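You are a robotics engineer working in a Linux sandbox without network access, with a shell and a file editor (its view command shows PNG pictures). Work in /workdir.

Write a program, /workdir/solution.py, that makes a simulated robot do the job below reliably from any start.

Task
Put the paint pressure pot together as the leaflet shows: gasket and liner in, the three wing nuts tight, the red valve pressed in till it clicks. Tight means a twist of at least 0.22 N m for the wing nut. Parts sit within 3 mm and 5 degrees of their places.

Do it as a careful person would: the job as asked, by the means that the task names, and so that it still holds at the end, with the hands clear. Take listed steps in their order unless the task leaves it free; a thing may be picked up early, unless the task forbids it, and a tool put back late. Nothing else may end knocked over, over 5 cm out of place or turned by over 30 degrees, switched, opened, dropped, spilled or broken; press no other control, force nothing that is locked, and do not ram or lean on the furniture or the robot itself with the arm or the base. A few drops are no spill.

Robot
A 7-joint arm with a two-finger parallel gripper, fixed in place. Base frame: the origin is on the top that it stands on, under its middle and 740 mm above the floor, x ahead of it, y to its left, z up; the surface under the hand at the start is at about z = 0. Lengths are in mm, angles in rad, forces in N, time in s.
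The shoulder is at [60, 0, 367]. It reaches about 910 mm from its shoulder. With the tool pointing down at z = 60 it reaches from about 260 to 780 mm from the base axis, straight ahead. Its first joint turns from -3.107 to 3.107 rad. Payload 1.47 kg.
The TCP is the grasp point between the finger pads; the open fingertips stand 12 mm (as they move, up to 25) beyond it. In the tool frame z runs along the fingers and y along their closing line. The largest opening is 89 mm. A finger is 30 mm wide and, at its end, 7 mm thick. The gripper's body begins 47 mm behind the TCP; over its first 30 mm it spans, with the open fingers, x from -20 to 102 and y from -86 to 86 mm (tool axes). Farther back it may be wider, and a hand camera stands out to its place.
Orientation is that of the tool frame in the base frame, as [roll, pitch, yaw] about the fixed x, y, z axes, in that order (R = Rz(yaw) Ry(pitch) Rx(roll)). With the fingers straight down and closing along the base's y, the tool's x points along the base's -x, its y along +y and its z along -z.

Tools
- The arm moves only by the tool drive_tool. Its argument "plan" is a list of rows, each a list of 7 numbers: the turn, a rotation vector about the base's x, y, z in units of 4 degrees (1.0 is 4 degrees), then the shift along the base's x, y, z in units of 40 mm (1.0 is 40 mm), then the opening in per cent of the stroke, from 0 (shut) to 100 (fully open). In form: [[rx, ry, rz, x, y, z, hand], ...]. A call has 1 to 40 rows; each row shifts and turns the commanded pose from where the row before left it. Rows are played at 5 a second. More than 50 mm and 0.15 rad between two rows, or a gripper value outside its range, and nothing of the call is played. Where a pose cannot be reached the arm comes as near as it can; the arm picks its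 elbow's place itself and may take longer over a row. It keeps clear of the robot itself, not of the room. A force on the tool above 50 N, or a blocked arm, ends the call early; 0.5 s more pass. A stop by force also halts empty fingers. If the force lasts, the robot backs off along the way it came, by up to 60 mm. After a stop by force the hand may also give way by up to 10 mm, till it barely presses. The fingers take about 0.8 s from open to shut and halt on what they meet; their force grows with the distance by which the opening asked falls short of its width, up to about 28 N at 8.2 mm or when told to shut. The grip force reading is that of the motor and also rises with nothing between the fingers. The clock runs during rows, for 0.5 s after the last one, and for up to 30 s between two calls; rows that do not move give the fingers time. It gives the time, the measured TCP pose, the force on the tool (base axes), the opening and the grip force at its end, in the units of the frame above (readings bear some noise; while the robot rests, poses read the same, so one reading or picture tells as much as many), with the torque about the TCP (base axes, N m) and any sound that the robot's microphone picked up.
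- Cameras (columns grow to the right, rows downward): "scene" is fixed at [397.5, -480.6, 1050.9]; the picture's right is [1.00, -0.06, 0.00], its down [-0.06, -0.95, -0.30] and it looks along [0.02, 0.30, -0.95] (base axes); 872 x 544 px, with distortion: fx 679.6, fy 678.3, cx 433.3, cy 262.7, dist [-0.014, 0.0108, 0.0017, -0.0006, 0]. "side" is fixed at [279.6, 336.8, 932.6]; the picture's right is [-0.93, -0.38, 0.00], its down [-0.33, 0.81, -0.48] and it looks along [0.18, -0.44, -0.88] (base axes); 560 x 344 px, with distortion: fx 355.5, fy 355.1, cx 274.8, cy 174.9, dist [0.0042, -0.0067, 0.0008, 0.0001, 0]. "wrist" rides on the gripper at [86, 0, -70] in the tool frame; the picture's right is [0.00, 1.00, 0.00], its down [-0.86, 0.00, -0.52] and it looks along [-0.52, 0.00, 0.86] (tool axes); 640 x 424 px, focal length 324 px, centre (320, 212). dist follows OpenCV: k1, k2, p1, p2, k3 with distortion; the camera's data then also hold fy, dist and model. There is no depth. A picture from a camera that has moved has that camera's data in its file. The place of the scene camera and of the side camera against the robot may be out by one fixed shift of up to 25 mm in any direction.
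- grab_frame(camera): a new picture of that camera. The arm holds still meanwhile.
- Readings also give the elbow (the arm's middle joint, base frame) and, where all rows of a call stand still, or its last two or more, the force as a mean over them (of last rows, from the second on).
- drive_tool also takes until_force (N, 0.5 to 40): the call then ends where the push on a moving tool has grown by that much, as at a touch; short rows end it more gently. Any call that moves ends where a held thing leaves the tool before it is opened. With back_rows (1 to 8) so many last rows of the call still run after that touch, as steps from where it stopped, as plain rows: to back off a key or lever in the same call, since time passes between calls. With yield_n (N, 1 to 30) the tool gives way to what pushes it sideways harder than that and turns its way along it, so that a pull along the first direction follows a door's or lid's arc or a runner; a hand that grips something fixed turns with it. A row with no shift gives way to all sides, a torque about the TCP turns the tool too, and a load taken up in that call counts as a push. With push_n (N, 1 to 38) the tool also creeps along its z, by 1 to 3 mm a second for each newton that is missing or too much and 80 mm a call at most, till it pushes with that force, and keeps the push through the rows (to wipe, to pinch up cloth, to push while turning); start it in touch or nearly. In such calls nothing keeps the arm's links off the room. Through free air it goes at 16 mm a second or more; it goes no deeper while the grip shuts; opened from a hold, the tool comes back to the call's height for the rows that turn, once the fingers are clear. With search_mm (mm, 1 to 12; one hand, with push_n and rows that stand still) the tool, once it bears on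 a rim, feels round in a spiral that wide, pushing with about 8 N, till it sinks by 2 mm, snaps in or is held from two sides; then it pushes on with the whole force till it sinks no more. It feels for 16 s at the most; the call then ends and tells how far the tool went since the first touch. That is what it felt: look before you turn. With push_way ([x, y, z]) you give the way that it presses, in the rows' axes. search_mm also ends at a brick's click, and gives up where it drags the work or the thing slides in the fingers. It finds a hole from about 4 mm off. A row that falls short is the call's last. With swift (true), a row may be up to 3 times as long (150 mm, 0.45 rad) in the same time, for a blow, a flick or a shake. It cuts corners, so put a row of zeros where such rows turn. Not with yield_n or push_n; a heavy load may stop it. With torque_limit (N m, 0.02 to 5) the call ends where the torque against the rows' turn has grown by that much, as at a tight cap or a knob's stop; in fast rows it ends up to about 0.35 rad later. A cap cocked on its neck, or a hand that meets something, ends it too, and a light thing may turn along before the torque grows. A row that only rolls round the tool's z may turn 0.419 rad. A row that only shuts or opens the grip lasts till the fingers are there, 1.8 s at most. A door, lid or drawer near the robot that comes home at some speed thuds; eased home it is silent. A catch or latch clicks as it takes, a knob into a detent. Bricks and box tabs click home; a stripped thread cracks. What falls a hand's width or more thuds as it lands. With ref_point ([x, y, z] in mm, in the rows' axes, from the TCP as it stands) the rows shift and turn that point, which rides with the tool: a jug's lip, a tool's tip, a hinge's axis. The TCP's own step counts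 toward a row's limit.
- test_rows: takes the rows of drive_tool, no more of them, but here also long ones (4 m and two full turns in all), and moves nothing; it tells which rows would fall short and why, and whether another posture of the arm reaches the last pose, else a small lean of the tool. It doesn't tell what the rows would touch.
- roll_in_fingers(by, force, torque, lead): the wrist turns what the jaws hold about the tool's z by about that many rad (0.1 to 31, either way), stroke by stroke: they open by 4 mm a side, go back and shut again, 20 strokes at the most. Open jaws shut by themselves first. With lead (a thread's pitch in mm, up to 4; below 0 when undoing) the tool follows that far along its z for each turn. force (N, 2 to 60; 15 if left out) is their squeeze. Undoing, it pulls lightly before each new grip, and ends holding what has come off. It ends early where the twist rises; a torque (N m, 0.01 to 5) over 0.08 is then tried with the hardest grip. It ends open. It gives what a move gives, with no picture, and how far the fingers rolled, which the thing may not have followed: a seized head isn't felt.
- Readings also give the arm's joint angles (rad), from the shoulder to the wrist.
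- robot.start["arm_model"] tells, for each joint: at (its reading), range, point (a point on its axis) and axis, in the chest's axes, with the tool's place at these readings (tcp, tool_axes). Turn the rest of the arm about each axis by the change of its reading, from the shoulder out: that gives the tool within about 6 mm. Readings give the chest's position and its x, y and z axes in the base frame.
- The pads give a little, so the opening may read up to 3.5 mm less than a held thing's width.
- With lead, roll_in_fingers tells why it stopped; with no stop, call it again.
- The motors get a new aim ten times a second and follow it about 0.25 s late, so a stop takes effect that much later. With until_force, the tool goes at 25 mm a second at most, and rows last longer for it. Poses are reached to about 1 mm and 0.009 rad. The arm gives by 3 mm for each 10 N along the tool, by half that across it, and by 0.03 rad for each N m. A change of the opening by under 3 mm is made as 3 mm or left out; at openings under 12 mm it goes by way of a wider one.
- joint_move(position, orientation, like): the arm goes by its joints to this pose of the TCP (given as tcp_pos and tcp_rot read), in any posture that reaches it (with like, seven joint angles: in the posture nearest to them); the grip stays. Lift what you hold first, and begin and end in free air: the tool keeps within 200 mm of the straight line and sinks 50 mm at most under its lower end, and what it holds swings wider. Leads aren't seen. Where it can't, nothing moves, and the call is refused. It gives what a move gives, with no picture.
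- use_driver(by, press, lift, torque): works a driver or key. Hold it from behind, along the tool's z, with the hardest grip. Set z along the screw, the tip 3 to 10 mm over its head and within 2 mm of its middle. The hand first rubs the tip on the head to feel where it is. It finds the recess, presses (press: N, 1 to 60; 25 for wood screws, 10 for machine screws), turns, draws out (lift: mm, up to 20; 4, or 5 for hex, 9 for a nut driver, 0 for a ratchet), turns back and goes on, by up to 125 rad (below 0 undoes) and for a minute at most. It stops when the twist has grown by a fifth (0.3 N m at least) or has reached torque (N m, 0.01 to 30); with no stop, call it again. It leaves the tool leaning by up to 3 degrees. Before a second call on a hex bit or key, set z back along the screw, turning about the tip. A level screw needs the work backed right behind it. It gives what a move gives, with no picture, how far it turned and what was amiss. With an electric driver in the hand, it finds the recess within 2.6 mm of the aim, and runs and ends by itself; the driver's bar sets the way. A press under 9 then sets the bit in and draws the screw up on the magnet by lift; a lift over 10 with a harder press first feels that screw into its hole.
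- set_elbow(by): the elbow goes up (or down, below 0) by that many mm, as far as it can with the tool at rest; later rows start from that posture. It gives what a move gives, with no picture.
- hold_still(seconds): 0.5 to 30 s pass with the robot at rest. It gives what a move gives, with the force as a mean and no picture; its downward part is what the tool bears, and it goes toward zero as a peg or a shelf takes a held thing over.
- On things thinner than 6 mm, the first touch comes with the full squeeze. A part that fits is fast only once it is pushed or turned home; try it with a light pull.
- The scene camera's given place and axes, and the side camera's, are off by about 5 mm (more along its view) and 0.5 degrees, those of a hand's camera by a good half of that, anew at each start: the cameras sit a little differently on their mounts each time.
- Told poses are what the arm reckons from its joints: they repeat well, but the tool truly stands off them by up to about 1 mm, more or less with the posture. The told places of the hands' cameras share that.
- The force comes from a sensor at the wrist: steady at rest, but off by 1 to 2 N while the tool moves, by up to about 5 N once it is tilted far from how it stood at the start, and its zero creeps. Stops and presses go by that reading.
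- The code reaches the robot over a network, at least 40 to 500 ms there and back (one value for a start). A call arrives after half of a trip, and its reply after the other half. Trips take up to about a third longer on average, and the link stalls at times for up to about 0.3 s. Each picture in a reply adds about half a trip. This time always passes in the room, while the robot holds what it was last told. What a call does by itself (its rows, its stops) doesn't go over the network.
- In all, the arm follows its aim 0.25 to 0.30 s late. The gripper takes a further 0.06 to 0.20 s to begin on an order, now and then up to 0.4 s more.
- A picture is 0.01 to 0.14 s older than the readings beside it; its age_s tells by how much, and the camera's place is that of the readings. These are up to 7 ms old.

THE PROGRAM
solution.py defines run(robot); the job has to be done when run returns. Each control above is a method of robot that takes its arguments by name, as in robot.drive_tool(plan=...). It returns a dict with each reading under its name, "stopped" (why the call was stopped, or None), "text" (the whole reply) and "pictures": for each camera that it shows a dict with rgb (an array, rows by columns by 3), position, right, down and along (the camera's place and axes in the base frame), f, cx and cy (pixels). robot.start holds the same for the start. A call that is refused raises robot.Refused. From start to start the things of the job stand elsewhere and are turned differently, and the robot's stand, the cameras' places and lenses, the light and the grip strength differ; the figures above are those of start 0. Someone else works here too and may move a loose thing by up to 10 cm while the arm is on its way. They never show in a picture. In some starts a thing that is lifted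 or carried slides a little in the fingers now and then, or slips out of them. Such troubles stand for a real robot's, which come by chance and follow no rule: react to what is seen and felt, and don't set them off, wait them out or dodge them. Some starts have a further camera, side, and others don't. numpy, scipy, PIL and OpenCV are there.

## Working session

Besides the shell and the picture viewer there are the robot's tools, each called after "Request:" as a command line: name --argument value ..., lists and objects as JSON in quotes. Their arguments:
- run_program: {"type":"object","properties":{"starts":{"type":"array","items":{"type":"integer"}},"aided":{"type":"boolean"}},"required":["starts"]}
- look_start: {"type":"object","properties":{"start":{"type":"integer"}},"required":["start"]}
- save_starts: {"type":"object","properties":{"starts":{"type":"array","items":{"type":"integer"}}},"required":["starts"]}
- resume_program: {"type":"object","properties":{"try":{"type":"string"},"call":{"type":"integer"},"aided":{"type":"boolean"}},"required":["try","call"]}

Start 0 reads:
time_s: 0.0
tcp_pos: [449.7, -110.4, 366.7]
tcp_rot: [-3.142, 0.0, 3.141]
ft_force: [0.0, 0.0, 0.0]
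moment: [0.0, 0.0, 0.0]
gripper_width: 88.8
grip_force: 0.2
joint angles: [-1.747, -0.798, 1.112, 2.126, 0.702, 1.473, 2.267]
elbow: [139.9, 182.1, 588.0]
chest position: [-0.1, 0.0, 367.1]
chest axes: [[1.0, -0.0002, 0.0], [0.0002, 1.0, 0.0], [0.0, 0.0, 1.0]]
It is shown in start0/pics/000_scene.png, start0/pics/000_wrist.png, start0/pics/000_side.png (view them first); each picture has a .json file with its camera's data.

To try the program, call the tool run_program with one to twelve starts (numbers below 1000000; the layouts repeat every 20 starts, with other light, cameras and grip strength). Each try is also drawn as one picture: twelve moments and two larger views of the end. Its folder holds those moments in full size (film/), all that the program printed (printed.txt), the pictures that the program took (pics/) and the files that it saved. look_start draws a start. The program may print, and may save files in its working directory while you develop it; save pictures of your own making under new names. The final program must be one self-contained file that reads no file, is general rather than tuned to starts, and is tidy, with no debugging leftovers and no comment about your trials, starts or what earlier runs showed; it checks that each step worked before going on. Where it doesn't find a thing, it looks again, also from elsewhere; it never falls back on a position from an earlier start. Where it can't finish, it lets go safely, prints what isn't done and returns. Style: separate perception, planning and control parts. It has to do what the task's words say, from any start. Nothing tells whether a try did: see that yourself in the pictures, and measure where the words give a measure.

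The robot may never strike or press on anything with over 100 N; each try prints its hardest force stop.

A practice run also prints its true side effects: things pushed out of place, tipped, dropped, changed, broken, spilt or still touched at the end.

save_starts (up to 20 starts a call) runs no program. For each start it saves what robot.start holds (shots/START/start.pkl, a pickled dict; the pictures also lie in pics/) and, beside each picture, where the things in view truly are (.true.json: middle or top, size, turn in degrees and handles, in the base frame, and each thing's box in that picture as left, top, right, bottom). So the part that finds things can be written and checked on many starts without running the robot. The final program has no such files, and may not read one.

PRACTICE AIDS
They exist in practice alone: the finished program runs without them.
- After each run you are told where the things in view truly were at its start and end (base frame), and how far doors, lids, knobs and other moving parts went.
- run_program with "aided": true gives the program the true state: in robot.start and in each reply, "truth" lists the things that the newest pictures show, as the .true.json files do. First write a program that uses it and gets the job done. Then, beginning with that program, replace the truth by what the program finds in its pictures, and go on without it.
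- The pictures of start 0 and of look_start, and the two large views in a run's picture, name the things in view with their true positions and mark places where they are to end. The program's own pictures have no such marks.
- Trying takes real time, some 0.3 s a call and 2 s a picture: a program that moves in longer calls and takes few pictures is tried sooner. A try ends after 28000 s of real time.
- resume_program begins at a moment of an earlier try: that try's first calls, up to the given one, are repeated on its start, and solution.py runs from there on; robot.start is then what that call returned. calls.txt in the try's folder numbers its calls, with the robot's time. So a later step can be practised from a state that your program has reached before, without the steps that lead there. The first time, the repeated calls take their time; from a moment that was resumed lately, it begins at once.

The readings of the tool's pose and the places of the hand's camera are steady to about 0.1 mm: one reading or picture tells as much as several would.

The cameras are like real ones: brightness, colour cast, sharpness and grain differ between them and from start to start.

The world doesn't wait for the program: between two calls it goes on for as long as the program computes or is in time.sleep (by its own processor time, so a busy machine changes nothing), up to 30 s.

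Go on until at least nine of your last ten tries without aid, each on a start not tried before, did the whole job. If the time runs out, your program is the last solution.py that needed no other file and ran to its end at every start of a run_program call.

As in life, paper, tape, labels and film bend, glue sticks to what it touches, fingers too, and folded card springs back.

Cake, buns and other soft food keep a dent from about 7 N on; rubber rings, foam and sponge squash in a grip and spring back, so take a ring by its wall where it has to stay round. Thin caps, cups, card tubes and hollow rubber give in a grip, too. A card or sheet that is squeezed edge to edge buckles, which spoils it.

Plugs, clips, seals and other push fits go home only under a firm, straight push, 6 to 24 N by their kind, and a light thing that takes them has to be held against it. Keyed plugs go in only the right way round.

```bash
cd /workdir; ls -laR . | head -50; cat start0/pics/*.json; nproc; free -g; python3 -c "import cv2, scipy, numpy; print(cv2.__version__, scipy.__version__, numpy.__version__)"
```

```text
.:
total 16
drwxr-xr-x  4 agent agent 4096 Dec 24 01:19 .
drwxr-xr-x 22 root  root  4096 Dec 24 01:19 ..
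drwxr-xr-x  2 agent agent 4096 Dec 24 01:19 pics
drwxr-xr-x  3 agent agent 4096 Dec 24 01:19 start0

./pics:
total 8
drwxr-xr-x 2 agent agent 4096 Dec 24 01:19 .
drwxr-xr-x 4 agent agent 4096 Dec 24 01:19 ..

./start0:
total 12
drwxr-xr-x 3 agent agent 4096 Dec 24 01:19 .
drwxr-xr-x 4 agent agent 4096 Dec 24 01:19 ..
drwxr-xr-x 2 agent agent 4096 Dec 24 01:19 pics

./start0/pics:
total 1272
drwxr-xr-x 2 agent agent   4096 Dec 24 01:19 .
drwxr-xr-x 3 agent agent   4096 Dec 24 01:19 ..
-rw-r--r-- 1 agent agent    273 Jan  1  1970 000_scene.json
-rw-r--r-- 1 agent agent 574777 Jan  1  1970 000_scene.png
-rw-r--r-- 1 agent agent    273 Jan  1  1970 000_side.json
-rw-r--r-- 1 agent agent 280770 Jan  1  1970 000_side.png
-rw-r--r-- 1 agent agent    193 Jan  1  1970 000_wrist.json
-rw-r--r-- 1 agent agent 420140 Jan  1  1970 000_wrist.png
{"position": [397.5, -480.6, 1050.9], "right": [0.9982, -0.0603, 0.0], "down": [-0.0576, -0.9527, -0.2986], "along": [0.018, 0.298, -0.9544], "f": 679.6, "cx": 433.3, "cy": 262.7, "fy": 678.3, "dist": [-0.014, 0.0108, 0.0017, -0.0006, 0], "model": "radial", "age_s": 0.075}{"position": [279.6, 336.8, 932.6], "right": [-0.9269, -0.3753, 0.0], "down": [-0.3294, 0.8137, -0.4789], "along": [0.1797, -0.4439, -0.8779], "f": 355.5, "cx": 274.8, "cy": 174.9, "fy": 355.1, "dist": [0.0042, -0.0067, 0.0008, 0.0001, 0], "model": "radial", "age_s": 0.11}{"position": [362.7, -110.4, 436.2], "right": [-0.0004, 1.0, 0.0004], "down": [0.8558, 0.0002, 0.5173], "along": [0.5173, 0.0005, -0.8558], "f": 323.6, "cx": 320.0, "cy": 212.0, "age_s": 0.041}2
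               total        used        free      shared  buff/cache   available
Mem:               3           0           3           0           0           3
Swap:              0           0           0
4.12.0 1.16.1 2.3.5
```

View /workdir/start0/pics/000_scene.png

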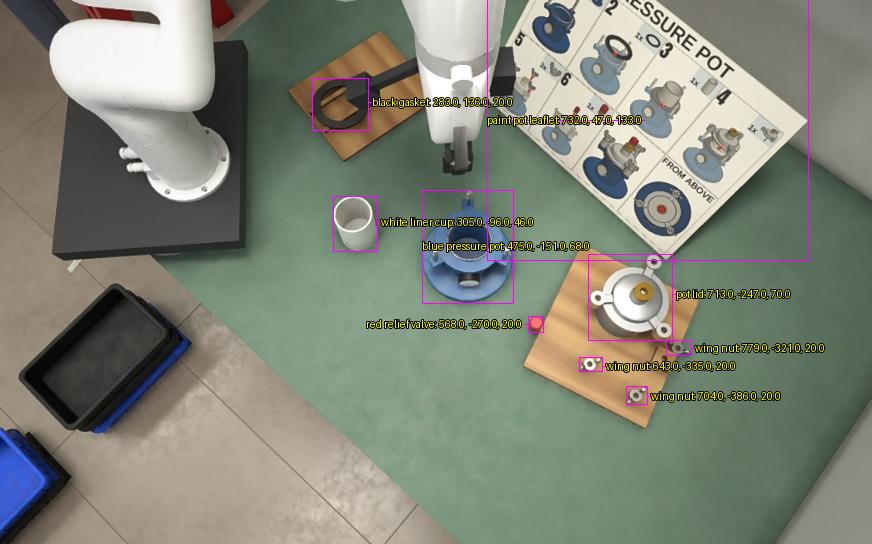

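View /workdir/start0/pics/000_wrist.png

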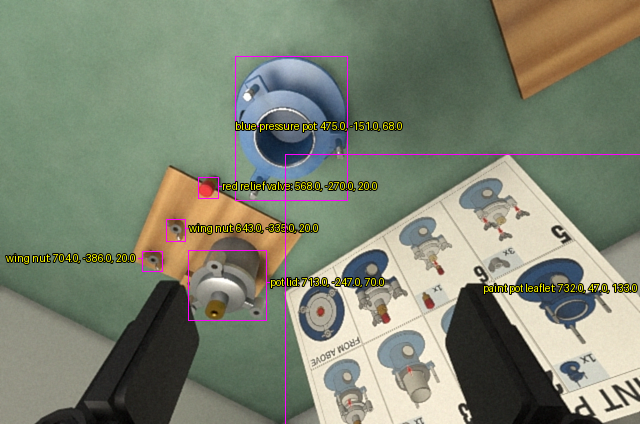

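View /workdir/start0/pics/000_side.png

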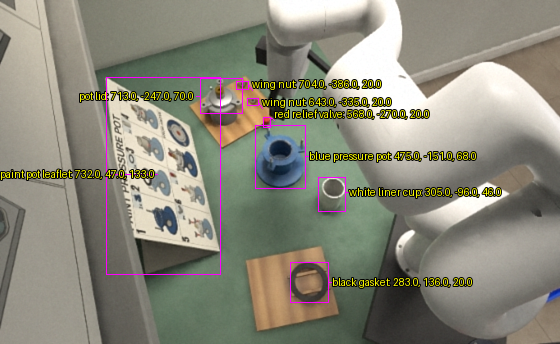

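Request:
save_starts --starts '[0,1,2,3,4,5,6,7,8,9,10,11,12,13,14,15,16,17,18,19]'

```text
shots/0: start.pkl, pics/000_scene.true.json, pics/000_wrist.true.json, pics/000_side.true.json
shots/1: start.pkl, pics/000_scene.true.json, pics/000_wrist.true.json, pics/000_side.true.json
shots/2: start.pkl, pics/000_scene.true.json, pics/000_wrist.true.json, pics/000_side.true.json
shots/3: start.pkl, pics/000_scene.true.json, pics/000_wrist.true.json, pics/000_side.true.json
shots/4: start.pkl, pics/000_scene.true.json, pics/000_wrist.true.json, pics/000_side.true.json
shots/5: start.pkl, pics/000_scene.true.json, pics/000_wrist.true.json, pics/000_side.true.json
shots/6: start.pkl, pics/000_scene.true.json, pics/000_wrist.true.json, pics/000_side.true.json
shots/7: start.pkl, pics/000_scene.true.json, pics/000_wrist.true.json, pics/000_side.true.json
shots/8: start.pkl, pics/000_scene.true.json, pics/000_wrist.true.json, pics/000_side.true.json
shots/9: start.pkl, pics/000_scene.true.json, pics/000_wrist.true.json, pics/000_side.true.json
shots/10: start.pkl, pics/000_scene.true.json, pics/000_wrist.true.json, pics/000_side.true.json
shots/11: start.pkl, pics/000_scene.true.json, pics/000_wrist.true.json, pics/000_side.true.json
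shots/12: start.pkl, pics/000_scene.true.json, pics/000_wrist.true.json, pics/000_side.true.json
shots/13: start.pkl, pics/000_scene.true.json, pics/000_wrist.true.json, pics/000_side.true.json
shots/14: start.pkl, pics/000_scene.true.json, pics/000_wrist.true.json, pics/000_side.true.json
shots/15: start.pkl, pics/000_scene.true.json, pics/000_wrist.true.json, pics/000_side.true.json
shots/16: start.pkl, pics/000_scene.true.json, pics/000_wrist.true.json, pics/000_side.true.json
shots/17: start.pkl, pics/000_scene.true.json, pics/000_wrist.true.json, pics/000_side.true.json
shots/18: start.pkl, pics/000_scene.true.json, pics/000_wrist.true.json, pics/000_side.true.json
shots/19: start.pkl, pics/000_scene.true.json, pics/000_wrist.true.json, pics/000_side.true.json
```

Request:
look_start --start 1

```text
time_s: 0.0
tcp_pos: [335.6, -297.3, 370.6]
tcp_rot: [-3.141, 0.0, 3.14]
ft_force: [0.0, 0.0, 0.0]
moment: [0.0, 0.0, 0.0]
gripper_width: 88.8
grip_force: 0.0
joint angles: [-0.934, -0.241, 0.101, 2.166, 0.026, 1.216, 2.297]
elbow: [53.1, 17.9, 663.9]
chest position: [-0.1, -0.1, 366.9]
chest axes: [[1.0, -0.0002, 0.0], [0.0002, 1.0, 0.0], [0.0, 0.0, 1.0]]
pictures: runs/002_start1/pics/000_scene.png, runs/002_start1/pics/000_wrist.png, runs/002_start1/pics/000_side.png
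```

```bash
cd /workdir; ls shots/0 shots/0/pics; cat shots/0/pics/000_scene.true.json; echo; cat shots/1/pics/000_scene.true.json; python3 -c "
import pickle
d=pickle.load(open('shots/0/start.pkl','rb'))
for k,v in d.items():
    if k=='pictures':
        for c,p in v.items(): print(c,{a:(b if a!='rgb' else b.shape) for a,b in p.items()})
    else: print(k,v)
"
```

```text
shots/0:
pics
start.pkl

shots/0/pics:
000_scene.json
000_scene.png
000_scene.true.json
000_side.json
000_side.png
000_side.true.json
000_wrist.json
000_wrist.png
000_wrist.true.json
{"time_s": 0.0, "things": [{"name": "blue pressure pot", "centre": [475.0, -151.0, 68.0], "size": [144.0, 144.0, 136.0], "yaw": -3.0, "tilt": 0, "foot_top_z": [0.0, 136.0], "box": [422, 190, 513, 303]}, {"name": "black gasket", "centre": [283.0, 136.0, 20.0], "size": [96.0, 96.0, 5.0], "yaw": -57.0, "tilt": 0, "foot_top_z": [17.0, 22.0], "box": [312, 78, 368, 130]}, {"name": "white liner cup", "centre": [305.0, -96.0, 46.0], "size": [58.0, 58.0, 91.0], "yaw": 152.0, "tilt": 0, "foot_top_z": [0.0, 91.0], "box": [333, 196, 377, 251]}, {"name": "pot lid", "centre": [713.0, -247.0, 70.0], "size": [121.0, 116.0, 116.0], "yaw": -32.0, "tilt": 0, "foot_top_z": [12.0, 128.0], "box": [588, 254, 672, 340]}, {"name": "red relief valve", "centre": [568.0, -270.0, 20.0], "size": [20.0, 20.0, 40.0], "yaw": 96.0, "tilt": 0, "foot_top_z": [0.0, 40.0], "box": [528, 316, 543, 332]}, {"name": "wing nut", "centre": [779.0, -321.0, 20.0], "size": [37.0, 18.0, 23.0], "yaw": 147.0, "tilt": 0, "foot_top_z": [8.0, 31.0], "box": [666, 340, 691, 355]}, {"name": "wing nut", "centre": [643.0, -335.0, 20.0], "size": [37.0, 18.0, 23.0], "yaw": -160.0, "tilt": 0, "foot_top_z": [8.0, 31.0], "box": [579, 357, 602, 371]}, {"name": "wing nut", "centre": [704.0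, -386.0, 20.0], "size": [37.0, 18.0, 23.0], "yaw": 33.0, "tilt": 0, "foot_top_z": [8.0, 31.0], "box": [626, 386, 647, 404]}, {"name": "paint pot leaflet", "centre": [732.0, 47.0, 133.0], "size": [420.0, 193.0, 265.0], "yaw": -50.0, "tilt": 0, "foot_top_z": [0.0, 265.0], "box": [487, -20, 808, 260]}]}
{"time_s": 0.0, "things": [{"name": "blue pressure pot", "centre": [395.0, -88.0, 68.0], "size": [144.0, 144.0, 136.0], "yaw": 38.0, "tilt": 0, "foot_top_z": [0.0, 136.0], "box": [383, 250, 483, 369]}, {"name": "black gasket", "centre": [189.0, 110.0, 20.0], "size": [96.0, 96.0, 5.0], "yaw": -33.0, "tilt": 0, "foot_top_z": [17.0, 22.0], "box": [451, 418, 515, 476]}, {"name": "white liner cup", "centre": [251.0, 237.0, 54.0], "size": [58.0, 58.0, 91.0], "yaw": -122.0, "tilt": 0, "foot_top_z": [8.0, 99.0], "box": [337, 399, 406, 523]}, {"name": "pot lid", "centre": [602.0, -215.0, 70.0], "size": [121.0, 116.0, 116.0], "yaw": 136.0, "tilt": 0, "foot_top_z": [12.0, 128.0], "box": [338, 225, 405, 266]}, {"name": "red relief valve", "centre": [369.0, -255.0, 20.0], "size": [20.0, 20.0, 40.0], "yaw": 70.0, "tilt": 0, "foot_top_z": [0.0, 40.0], "box": [494, 289, 507, 314]}, {"name": "wing nut", "centre": [274.0, -42.0, 12.0], "size": [37.0, 18.0, 23.0], "yaw": -13.0, "tilt": 0, "foot_top_z": [0.0, 23.0], "box": [481, 361, 504, 384]}, {"name": "wing nut", "centre": [496.0, -337.0, 12.0], "size": [37.0, 18.0, 23.0], "yaw": -126.0, "tilt": 0, "foot_top_z": [0.0, 23.0], "box": [450, 274, 468, 279]}, {"name": "wing nut", "centre": [527.0, -371.0, 12.0], "size": [37.0, 18.0, 23.0], "yaw": -155.0, "tilt": 0, "foot_top_z": [0.0, 23.0], "box": [444, 267, 462, 279]}, {"name": "lid board", "centre": [586.0, -217.0, 39.0], "size": [200.0, 220.0, 78.0], "yaw": -48.0, "tilt": 0, "foot_top_z": [0.0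, 78.0], "box": [318, 254, 434, 322]}]}stopped None
text time_s: 0.0
tcp_pos: [449.7, -110.4, 366.7]
tcp_rot: [-3.142, 0.0, 3.141]
ft_force: [0.0, 0.0, 0.0]
moment: [0.0, 0.0, 0.0]
gripper_width: 88.8
grip_force: 0.2
joint angles: [-1.747, -0.798, 1.112, 2.126, 0.702, 1.473, 2.267]
elbow: [139.9, 182.1, 588.0]
chest position: [-0.1, 0.0, 367.1]
chest axes: [[1.0, -0.0002, 0.0], [0.0002, 1.0, 0.0], [0.0, 0.0, 1.0]]
time_s 0.0
tcp_pos [449.7, -110.4, 366.7]
tcp_rot [-3.142, 0.0, 3.141]
ft_force [0.0, 0.0, 0.0]
moment [0.0, 0.0, 0.0]
gripper_width 88.8
grip_force 0.2
joint angles [-1.747, -0.798, 1.112, 2.126, 0.702, 1.473, 2.267]
elbow [139.9, 182.1, 588.0]
chest position [-0.1, 0.0, 367.1]
chest axes [[1.0, -0.0002, 0.0], [0.0002, 1.0, 0.0], [0.0, 0.0, 1.0]]
scene {'position': array([ 397.5, -480.6, 1050.9]), 'right': array([ 0.9982, -0.0603,  0.    ]), 'down': array([-0.0576, -0.9527, -0.2986]), 'along': array([ 0.018 ,  0.298 , -0.9544]), 'f': 679.6, 'cx': 433.3, 'cy': 262.7, 'fy': 678.3, 'dist': array([-0.014 ,  0.0108,  0.0017, -0.0006,  0.    ]), 'model': 'radial', 'age_s': 0.075, 'rgb': (544, 872, 3)}
wrist {'position': array([ 362.7, -110.4,  436.2]), 'right': array([-4.e-04,  1.e+00,  4.e-04]), 'down': array([8.558e-01, 2.000e-04, 5.173e-01]), 'along': array([ 5.173e-01,  5.000e-04, -8.558e-01]), 'f': 323.6, 'cx': 320.0, 'cy': 212.0, 'age_s': 0.041, 'rgb': (424, 640, 3)}
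side {'position': array([279.6, 336.8, 932.6]), 'right': array([-0.9269, -0.3753,  0.    ]), 'down': array([-0.3294,  0.8137, -0.4789]), 'along': array([ 0.1797, -0.4439, -0.8779]), 'f': 355.5, 'cx': 274.8, 'cy': 174.9, 'fy': 355.1, 'dist': array([ 0.0042, -0.0067,  0.0008,  0.0001,  0.    ]), 'model': 'radial', 'age_s': 0.11, 'rgb': (344, 560, 3)}
arm_model {'at': [-1.7476, -0.79744, 1.11247, 2.12494, 0.70092, 1.47236, 2.26631], 'range': [[-3.05433, 3.05433], [-2.02458, 2.05949], [-3.05433, 3.05433], [-0.05236, 3.15905], [-3.05433, 3.05433], [-1.65806, 3.10669], [-3.05433, 3.05433]], 'point': [[60.0, 0.0, 0.0], [60.0, 0.0, 0.0], [96.9, 206.4, 204.7], [140.4, 182.1, 221.3], [401.0, -51.8, 246.6], [401.0, -51.8, 246.6], [449.8, -110.1, 149.6]], 'axis': [[0.0, 0.0, 1.0], [0.9844, -0.1759, 0.0], [0.1259, 0.7044, 0.6985], [0.5458, 0.5388, -0.6417], [0.6382, -0.7636, -0.0984], [0.7673, 0.6413, 0.0001], [0.0, 0.0002, -1.0]], 'slides': [False, False, False, False, False, False, False], 'tcp': [449.8, -110.1, -0.2], 'tool_axes': [[-1.0, -0.0006, 0.0], [-0.0006, 1.0, 0.0002], [0.0, 0.0002, -1.0]]}
```

View /workdir/runs/002_start1/pics/000_scene.png

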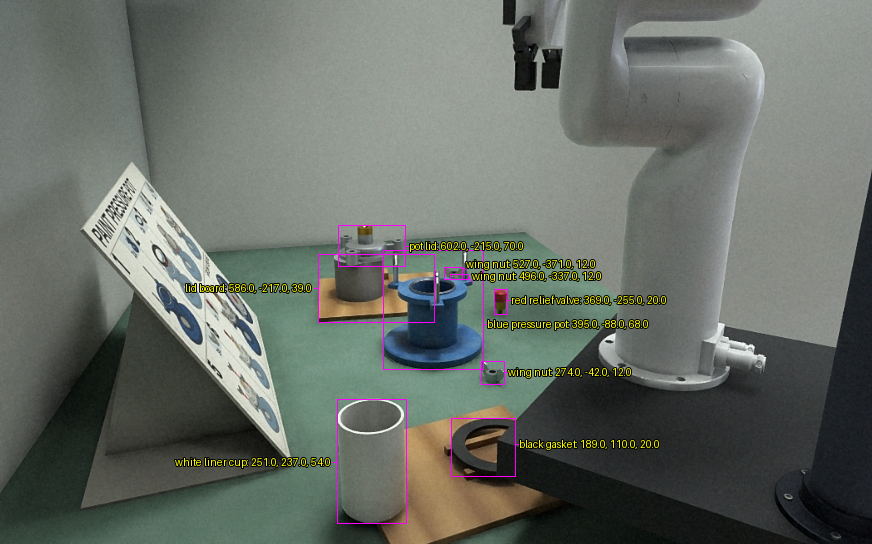

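```bash
cd /workdir; mkdir -p dev tmp; cat > dev/mont.py <<'E'
import cv2,sys,numpy as np
def mont(files,out,cols=3,w=640,labels=None):
    ims=[]
    for i,f in enumerate(files):
        im=cv2.imread(f) if isinstance(f,str) else f
        h=int(im.shape[0]*w/im.shape[1]); im=cv2.resize(im,(w,h),interpolation=cv2.INTER_AREA if w<im.shape[1] else cv2.INTER_CUBIC)
        l=labels[i] if labels else (f[-40:] if isinstance(f,str) else str(i))
        cv2.putText(im,l,(4,14),0,0.45,(0,255,255),1); ims.append(im)
    H=max(i.shape[0] for i in ims)
    rows=(len(ims)+cols-1)//cols
    M=np.zeros((rows*H,cols*w,3),np.uint8)
    for i,im in enumerate(ims): M[i//cols*H:i//cols*H+im.shape[0],i%cols*w:i%cols*w+w]=im
    cv2.imwrite(out,M)
if __name__=='__main__':
    mont(sys.argv[4:],sys.argv[1],int(sys.argv[2]),int(sys.argv[3]))
E
python3 dev/mont.py tmp/a.jpg 4 480 $(for i in $(seq 0 19); do echo shots/$i/pics/000_scene.png; done)
python3 dev/mont.py tmp/b.jpg 4 480 $(for i in $(seq 0 19); do echo shots/$i/pics/000_wrist.png; done)
python3 - <<'E'
import json,pickle,glob
for s in range(20):
    d=pickle.load(open(f'shots/{s}/start.pkl','rb'))
    T={}
    for f in glob.glob(f'shots/{s}/pics/*.true.json'):
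        for t in json.load(open(f))['things']:
            T[(t['name'],tuple(t['centre']))]=t
    print(s,d['tcp_pos'],d['chest position'],list(d['pictures']),d['pictures']['wrist']['f'],d['pictures']['wrist']['rgb'].shape)
    print('   ','; '.join(f"{k[0].split()[-1] if 'board' not in k[0] else k[0]} {[int(x) for x in k[1]]} {int(t['yaw'])}" for k,t in sorted(T.items())))
S=set()
for f in glob.glob(f'shots/*/pics/*.true.json'):
    for t in json.load(open(f))['things']: S.add((t['name'],tuple(t['size']),tuple(t['foot_top_z']),tuple(t.keys())))
for s in sorted(S): print(s[:3], s[3][7:])
E
```

```text
0 [449.7, -110.4, 366.7] [-0.1, 0.0, 367.1] ['scene', 'wrist', 'side'] 323.6 (424, 640, 3)
    gasket [283, 136, 20] -57; pot [475, -151, 68] -3; leaflet [732, 47, 133] -50; lid [713, -247, 70] -32; valve [568, -270, 20] 96; cup [305, -96, 46] 152; nut [643, -335, 20] -160; nut [704, -386, 20] 33; nut [779, -321, 20] 147
1 [335.6, -297.3, 370.6] [-0.1, -0.1, 366.9] ['scene', 'wrist', 'side'] 323.6 (424, 640, 3)
    gasket [189, 110, 20] -33; pot [395, -88, 68] 38; lid board [586, -217, 39] -48; lid [602, -215, 70] 136; valve [369, -255, 20] 70; cup [251, 237, 54] -122; nut [274, -42, 12] -13; nut [496, -337, 12] -126; nut [527, -371, 12] -155
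2 [364.1, -119.3, 380.3] [0.0, 0.0, 366.9] ['scene', 'wrist', 'side'] 323.6 (424, 640, 3)
    gasket [143, 275, 20] -6; pot [453, 333, 68] -11; lid [693, 327, 70] -9; valve [538, 219, 20] -106; cup [336, 181, 46] 65; nut [593, 306, 20] -122; nut [693, 171, 20] 97; nut [742, 223, 20] 46
3 [423.1, -134.2, 328.3] [0.1, -0.1, 367.1] ['scene', 'wrist', 'side'] 323.6 (424, 640, 3)
    gasket [224, 196, 20] -66; pot [441, -26, 68] -119; lid board [629, -226, 39] -45; lid [646, -145, 68] -26; valve [412, -255, 20] -163; cup [389, 144, 49] 98; nut [576, -279, 20] 55; nut [603, -399, 12] -70; nut [625, -314, 20] -163
4 [392.3, -54.5, 373.8] [0.1, 0.1, 367.1] ['scene', 'wrist', 'side'] 323.6 (424, 640, 3)
    gasket [184, 144, 20] 5; pot [491, 100, 68] -87; lid [764, 204, 70] -5; valve [679, 261, 28] 156; cup [335, 128, 46] -43; nut [560, 277, 12] 62; nut [739, 18, 12] 145; nut [818, 76, 20] 60
5 [282.7, -247.7, 372.3] [0.0, -0.1, 366.9] ['scene', 'wrist', 'side'] 323.6 (424, 640, 3)
    gasket [237, 134, 20] -43; pot [425, -80, 68] 5; lid [699, -228, 70] -45; valve [774, -357, 20] 82; cup [502, 90, 46] -125; nut [483, -230, 12] 8; nut [612, -315, 20] 55; nut [658, -361, 20] 20
6 [335.4, -366.2, 385.8] [0.1, 0.1, 367.0] ['scene', 'wrist', 'side'] 323.6 (424, 640, 3)
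    gasket [223, 95, 20] -47; pot [424, -162, 68] -34; lid [681, -276, 70] -51; valve [769, -347, 20] -45; cup [324, -41, 46] 120; nut [591, -368, 20] 160; nut [606, -148, 12] 29; nut [628, -405, 20] 14
7 [453.7, -91.6, 335.4] [-0.1, 0.0, 366.8] ['scene', 'wrist', 'side'] 323.6 (424, 640, 3)
    gasket [180, 196, 20] -33; pot [468, 135, 68] -13; lid [766, 277, 50] 144; valve [542, 16, 20] 164; cup [259, 312, 54] -91; nut [711, 117, 20] 101; nut [759, 62, 12] 78; nut [853, 50, 12] 164
8 [311.7, -309.8, 329.1] [-0.0, 0.1, 367.0] ['scene', 'wrist', 'side'] 323.6 (424, 640, 3)
    gasket [181, 148, 20] -51; pot [332, -10, 68] -88; lid board [594, -191, 39] -45; lid [628, -157, 70] -45; valve [613, -15, 20] -128; cup [282, 293, 50] -2; nut [559, -226, 20] -27; nut [608, -280, 20] -21; nut [627, -374, 12] 51
9 [314.2, -346.5, 380.9] [-0.1, -0.1, 367.0] ['scene', 'wrist', 'side'] 323.6 (424, 640, 3)
    gasket [224, 195, 20] -53; pot [433, -10, 68] 166; lid [668, -195, 70] -45; valve [674, -324, 28] 76; cup [288, 322, 54] 147; nut [457, -299, 12] 14; nut [595, -365, 12] 107; nut [607, -305, 20] 138
10 [402.9, 192.9, 410.7] [-0.3, -0.0, 367.0] ['scene', 'wrist', 'side'] 323.6 (424, 640, 3)
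    gasket [283, 52, 20] -43; pot [436, -92, 68] 45; gasket board [314, 85, 9] -43; lid [699, -228, 70] -45; valve [523, -247, 20] -51; cup [496, 138, 46] -54; nut [618, -281, 20] -79; nut [658, -361, 20] 20; nut [758, -369, 12] -22
11 [449.7, -110.8, 347.0] [-0.1, 0.1, 367.0] ['scene', 'wrist', 'side'] 323.6 (424, 640, 3)
    gasket [149, 303, 20] -26; pot [451, 294, 68] -154; lid [705, 333, 70] 0; valve [622, 209, 28] 154; cup [329, 140, 46] 24; nut [657, 433, 12] -92; nut [711, 162, 13] -98; nut [751, 211, 20] -65
12 [453.4, -95.1, 327.9] [-0.0, 0.1, 367.0] ['scene', 'wrist', 'side'] 323.6 (424, 640, 3)
    gasket [214, 104, 20] -38; pot [392, -53, 68] 163; lid board [629, -227, 39] -45; leaflet [625, 183, 133] -47; lid [585, 12, 58] -177; valve [757, -256, 20] -146; cup [380, 336, 46] 117; nut [544, -315, 12] 2; nut [591, -458, 12] -6; nut [623, -327, 20] 21
13 [466.5, 23.7, 377.8] [0.2, -0.1, 367.0] ['scene', 'wrist', 'side'] 323.6 (424, 640, 3)
    gasket [278, 98, 20] -66; pot [530, -43, 68] -101; gasket board [320, 116, 9] -66; leaflet [747, 95, 133] -42; lid [728, -268, 70] -44; valve [642, -229, 28] -158; cup [349, 216, 54] -85; nut [585, -203, 12] 169; nut [626, -359, 20] -17; nut [716, -393, 20] 123
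14 [322.5, -357.9, 331.5] [0.1, -0.1, 367.0] ['scene', 'wrist', 'side'] 323.6 (424, 640, 3)
    gasket [192, 176, 20] -32; pot [393, 30, 68] 159; lid [587, -117, 70] -44; valve [650, -304, 20] -75; cup [248, 336, 50] 173; nut [525, -261, 20] -69; nut [527, -192, 20] 173; nut [718, -86, 12] -77
15 [412.8, -209.2, 364.7] [0.0, -0.1, 366.8] ['scene', 'wrist', 'side'] 323.6 (424, 640, 3)
    gasket [152, 262, 20] -74; pot [340, 65, 68] -46; lid board [572, -154, 39] -53; lid [589, -111, 65] 29; valve [441, -9, 20] 28; cup [423, 166, 46] 118; nut [512, -199, 20] 47; nut [532, 55, 12] -50; nut [551, -252, 20] 12
16 [435.1, -157.5, 383.0] [0.1, -0.1, 367.1] ['scene', 'wrist', 'side'] 323.6 (424, 640, 3)
    gasket [236, 79, 20] -38; pot [390, -129, 68] -79; lid board [571, -263, 39] -49; lid [600, -208, 70] -26; valve [561, -83, 20] 135; cup [311, 242, 49] 135; nut [543, -326, 20] -104; nut [572, -367, 20] 110; nut [681, -327, 8] -135
17 [257.5, -268.5, 409.0] [-0.2, -0.0, 366.9] ['scene', 'wrist', 'side'] 323.6 (424, 640, 3)
    gasket [194, 140, 20] -9; pot [441, -120, 68] 143; lid [663, -192, 70] -45; valve [726, -125, 20] 62; cup [425, 91, 46] -101; nut [554, -303, 20] 165; nut [623, -326, 20] 20; nut [840, -263, 12] 55
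18 [214.9, -376.3, 320.5] [-0.1, -0.0, 366.8] ['scene', 'wrist', 'side'] 323.6 (424, 640, 3)
    gasket [238, 74, 20] -75; pot [303, -255, 68] 117; lid board [293, -486, 39] -95; leaflet [539, -227, 133] -87; lid [341, -490, 70] -95; valve [234, -414, 28] -115; cup [220, -100, 46] -50; nut [198, -553, 20] -179; nut [246, -519, 20] -13; nut [318, -639, 12] 110
19 [165.4, -373.5, 401.6] [-0.1, 0.0, 367.1] ['scene', 'wrist', 'side'] 323.6 (424, 640, 3)
    gasket [234, -33, 20] -94; pot [265, -327, 68] -88; lid [339, -554, 70] 6; valve [356, -455, 20] -106; cup [430, -119, 46] 104; nut [162, -649, 12] 92; nut [235, -648, 20] 55; nut [419, -412, 12] -145
('black gasket', (96.0, 96.0, 5.0), (17.0, 22.0)) ()
('black gasket', (96.0, 96.0, 5.0), (17.0, 22.0)) ()
('blue pressure pot', (144.0, 144.0, 136.0), (0.0, 136.0)) ()
('gasket board', (170.0, 200.0, 17.0), (0.0, 17.0)) ()
('lid board', (200.0, 220.0, 78.0), (0.0, 78.0)) ()
('paint pot leaflet', (420.0, 193.0, 265.0), (0.0, 265.0)) ()
('pot lid', (121.0, 116.0, 116.0), (-45.0, 145.0)) ()
('pot lid', (121.0, 116.0, 116.0), (-30.0, 160.0)) ()
('pot lid', (121.0, 116.0, 116.0), (0.0, 116.0)) ()
('pot lid', (121.0, 116.0, 116.0), (5.0, 132.0)) ()
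('pot lid', (121.0, 116.0, 116.0), (11.0, 129.0)) ()
('pot lid', (121.0, 116.0, 116.0), (12.0, 128.0)) ()
('red relief valve', (20.0, 20.0, 40.0), (0.0, 40.0)) ()
('red relief valve', (20.0, 20.0, 40.0), (0.0, 40.0)) ()
('red relief valve', (20.0, 20.0, 40.0), (8.0, 48.0)) ()
('red relief valve', (20.0, 20.0, 40.0), (8.0, 48.0)) ()
('white liner cup', (58.0, 58.0, 91.0), (-3.0, 102.0)) ()
('white liner cup', (58.0, 58.0, 91.0), (-3.0, 102.0)) ()
('white liner cup', (58.0, 58.0, 91.0), (-3.0, 103.0)) ()
('white liner cup', (58.0, 58.0, 91.0), (-3.0, 103.0)) ()
('white liner cup', (58.0, 58.0, 91.0), (-2.0, 100.0)) ()
('white liner cup', (58.0, 58.0, 91.0), (-1.0, 100.0)) ()
('white liner cup', (58.0, 58.0, 91.0), (-1.0, 100.0)) ()
('white liner cup', (58.0, 58.0, 91.0), (0.0, 91.0)) ()
('white liner cup', (58.0, 58.0, 91.0), (0.0, 91.0)) ()
('white liner cup', (58.0, 58.0, 91.0), (8.0, 99.0)) ()
('white liner cup', (58.0, 58.0, 91.0), (8.0, 99.0)) ()
('wing nut', (37.0, 18.0, 23.0), (-7.0, 23.0)) ()
('wing nut', (37.0, 18.0, 23.0), (-7.0, 23.0)) ()
('wing nut', (37.0, 18.0, 23.0), (-2.0, 28.0)) ()
('wing nut', (37.0, 18.0, 23.0), (0.0, 23.0)) ()
('wing nut', (37.0, 18.0, 23.0), (0.0, 23.0)) ()
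('wing nut', (37.0, 18.0, 23.0), (8.0, 31.0)) ()
('wing nut', (37.0, 18.0, 23.0), (8.0, 31.0)) ()
```

View /workdir/tmp/a.jpg

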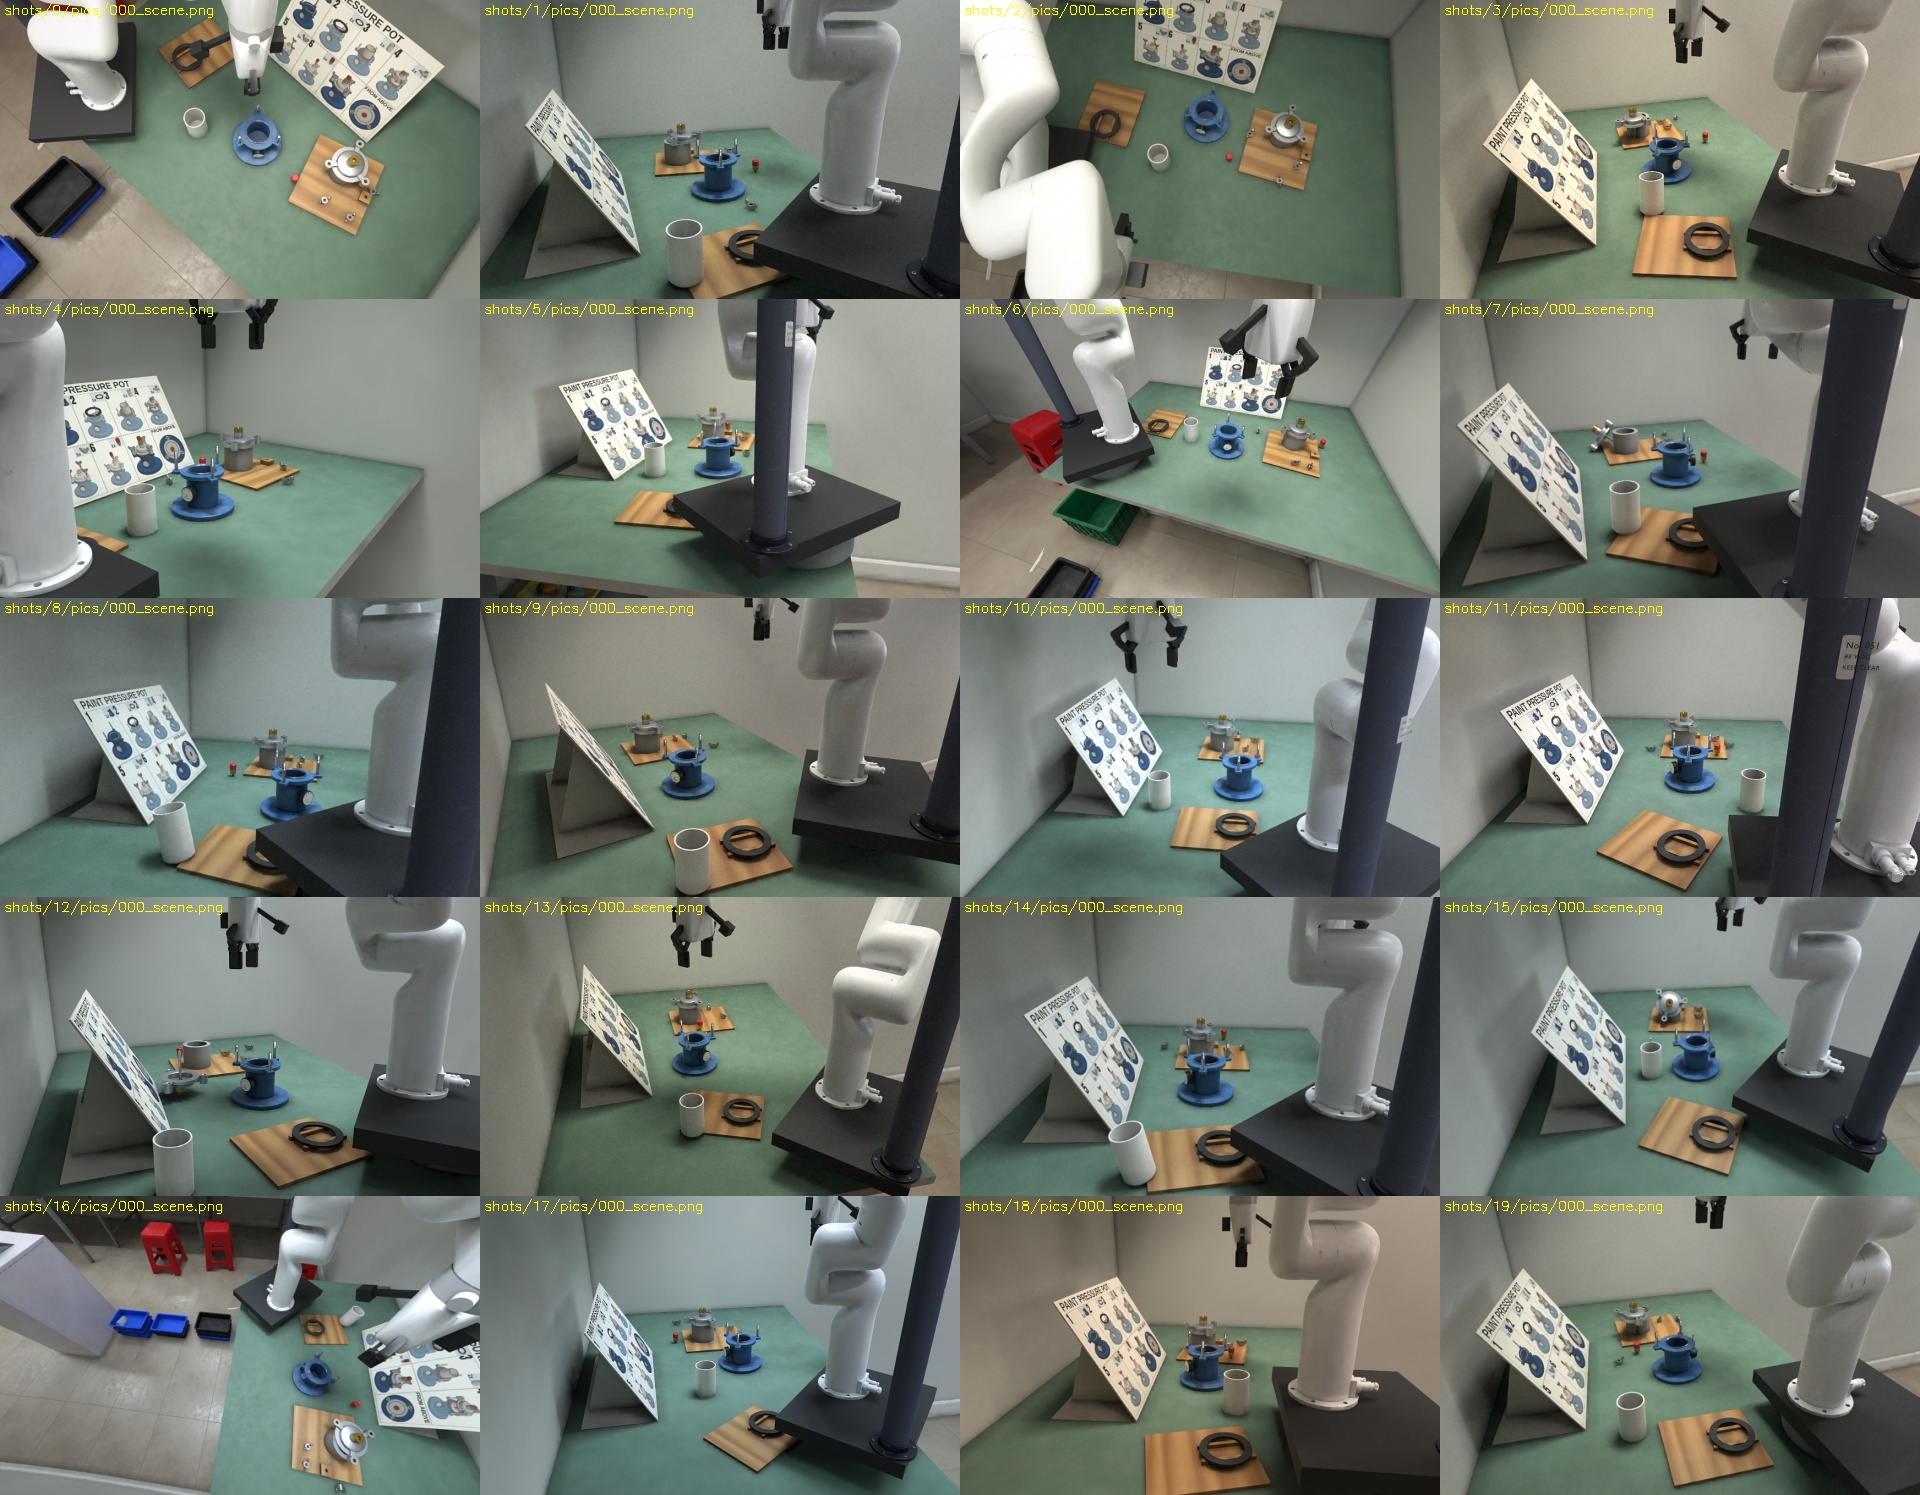

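View /workdir/tmp/b.jpg

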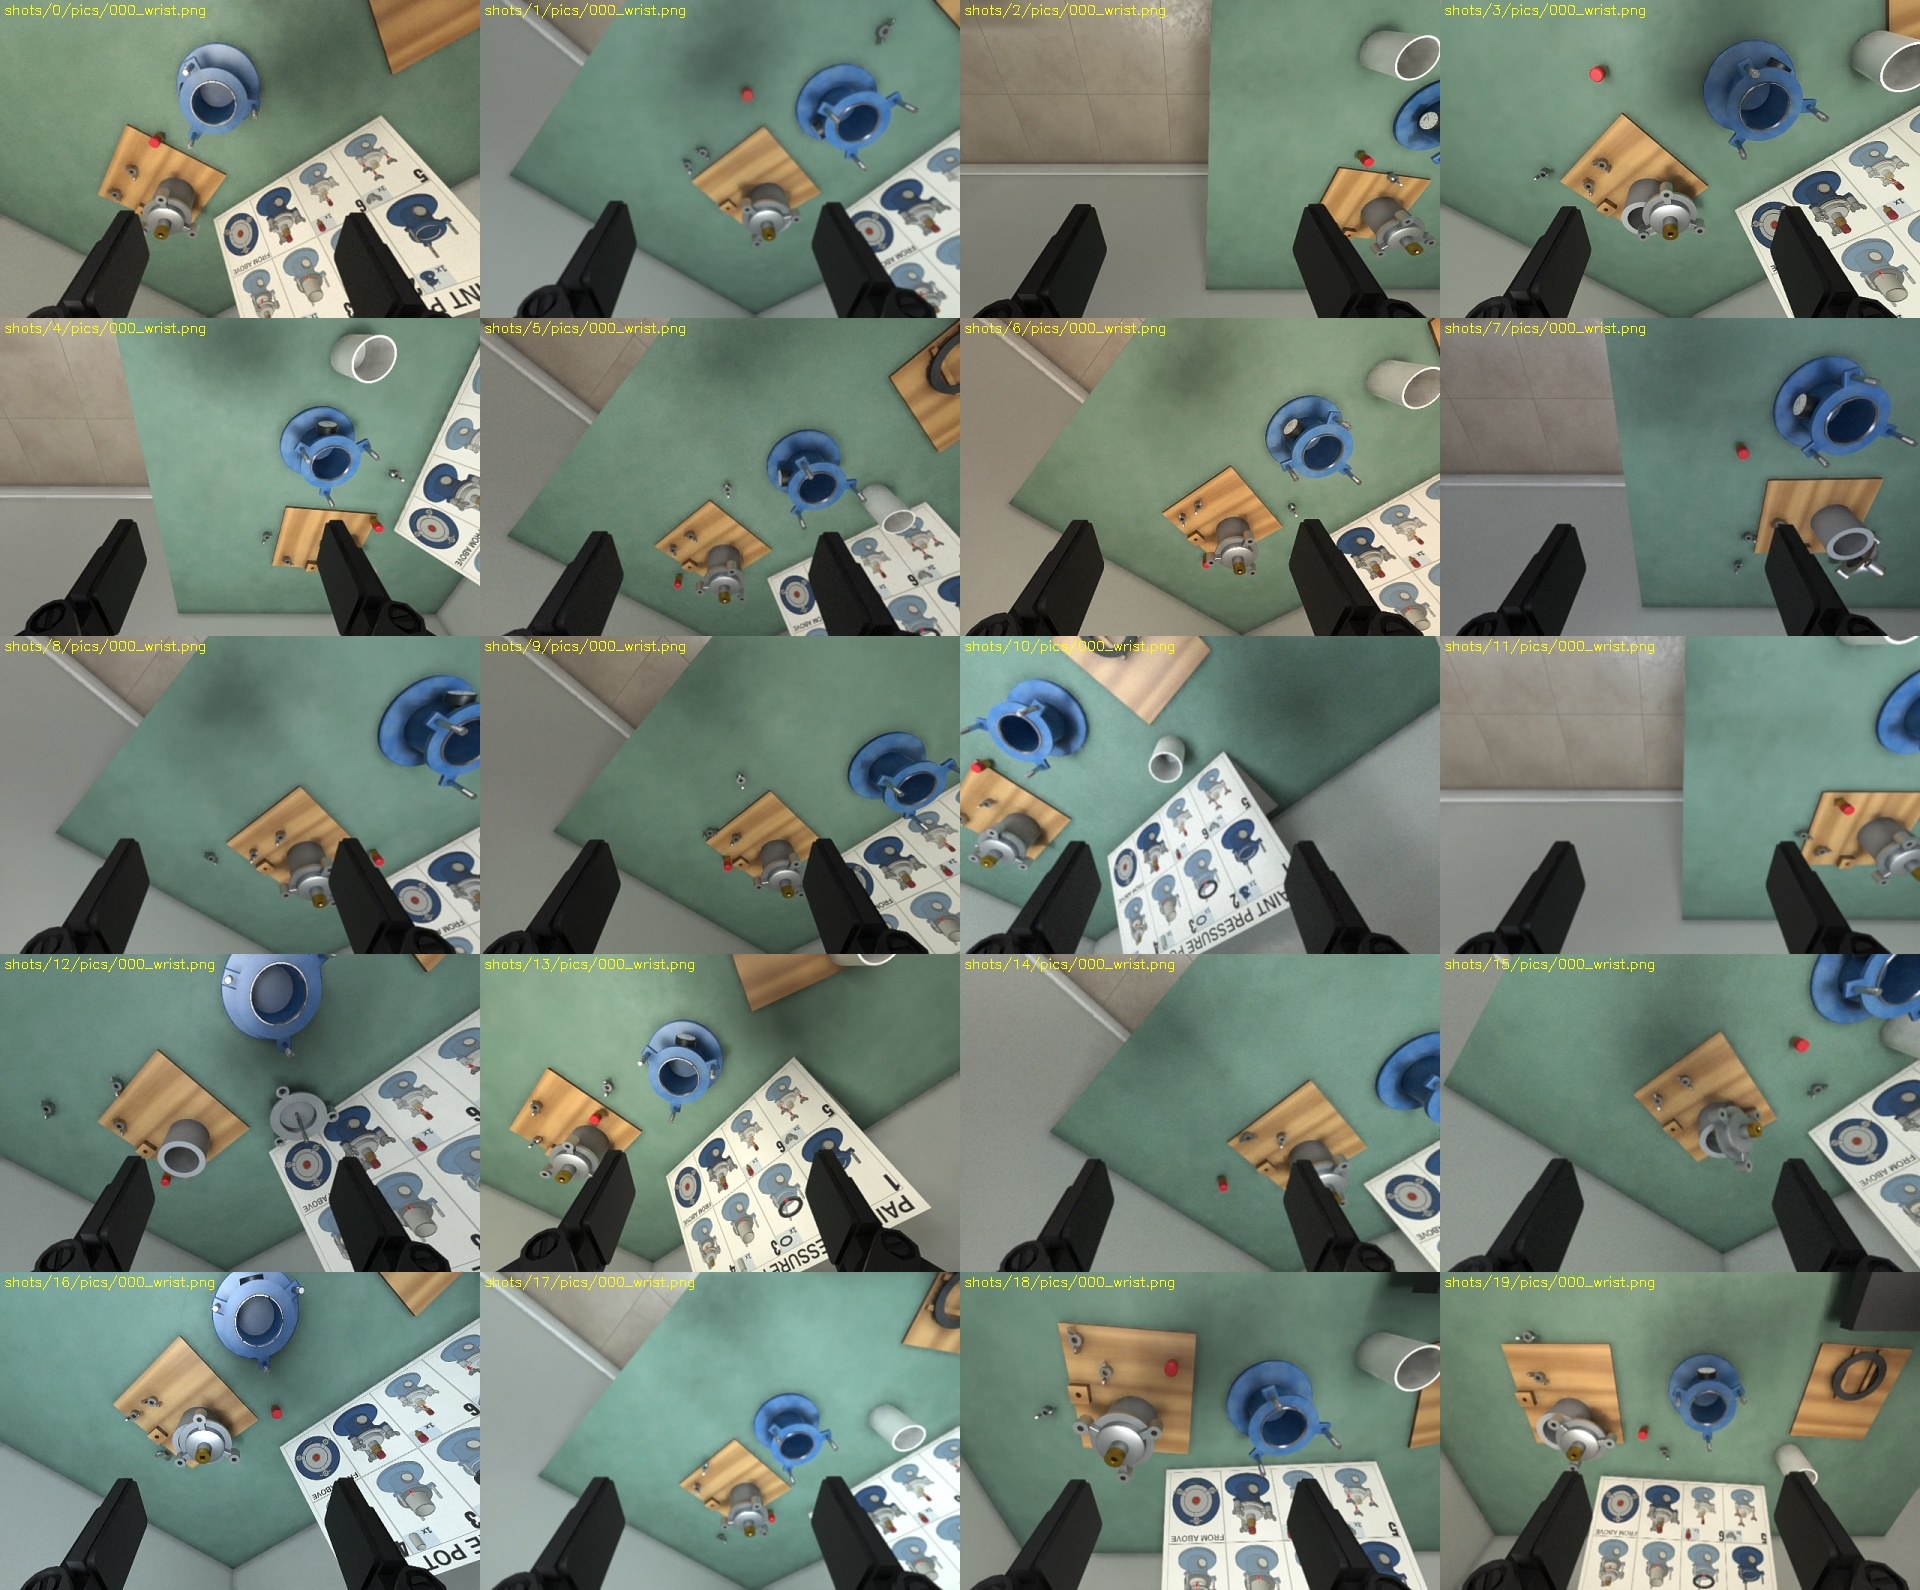

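Request:
save_starts --starts '[20,21,22,23,24,25,26,27,28,29,30,31,32,33,34,35,36,37,38,39]'

```text
shots/20: start.pkl, pics/000_scene.true.json, pics/000_wrist.true.json, pics/000_side.true.json
shots/21: start.pkl, pics/000_scene.true.json, pics/000_wrist.true.json, pics/000_side.true.json
shots/22: start.pkl, pics/000_scene.true.json, pics/000_wrist.true.json, pics/000_side.true.json
shots/23: start.pkl, pics/000_scene.true.json, pics/000_wrist.true.json, pics/000_side.true.json
shots/24: start.pkl, pics/000_scene.true.json, pics/000_wrist.true.json, pics/000_side.true.json
shots/25: start.pkl, pics/000_scene.true.json, pics/000_wrist.true.json, pics/000_side.true.json
shots/26: start.pkl, pics/000_scene.true.json, pics/000_wrist.true.json, pics/000_side.true.json
shots/27: start.pkl, pics/000_scene.true.json, pics/000_wrist.true.json, pics/000_side.true.json
shots/28: start.pkl, pics/000_scene.true.json, pics/000_wrist.true.json, pics/000_side.true.json
shots/29: start.pkl, pics/000_scene.true.json, pics/000_wrist.true.json, pics/000_side.true.json
shots/30: start.pkl, pics/000_scene.true.json, pics/000_wrist.true.json, pics/000_side.true.json
shots/31: start.pkl, pics/000_scene.true.json, pics/000_wrist.true.json, pics/000_side.true.json
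shots/32: start.pkl, pics/000_scene.true.json, pics/000_wrist.true.json, pics/000_side.true.json
shots/33: start.pkl, pics/000_scene.true.json, pics/000_wrist.true.json, pics/000_side.true.json
shots/34: start.pkl, pics/000_scene.true.json, pics/000_wrist.true.json, pics/000_side.true.json
shots/35: start.pkl, pics/000_scene.true.json, pics/000_wrist.true.json, pics/000_side.true.json
shots/36: start.pkl, pics/000_scene.true.json, pics/000_wrist.true.json, pics/000_side.true.json
shots/37: start.pkl, pics/000_scene.true.json, pics/000_wrist.true.json, pics/000_side.true.json
shots/38: start.pkl, pics/000_scene.true.json, pics/000_wrist.true.json, pics/000_side.true.json
shots/39: start.pkl, pics/000_scene.true.json, pics/000_wrist.true.json, pics/000_side.true.json
```

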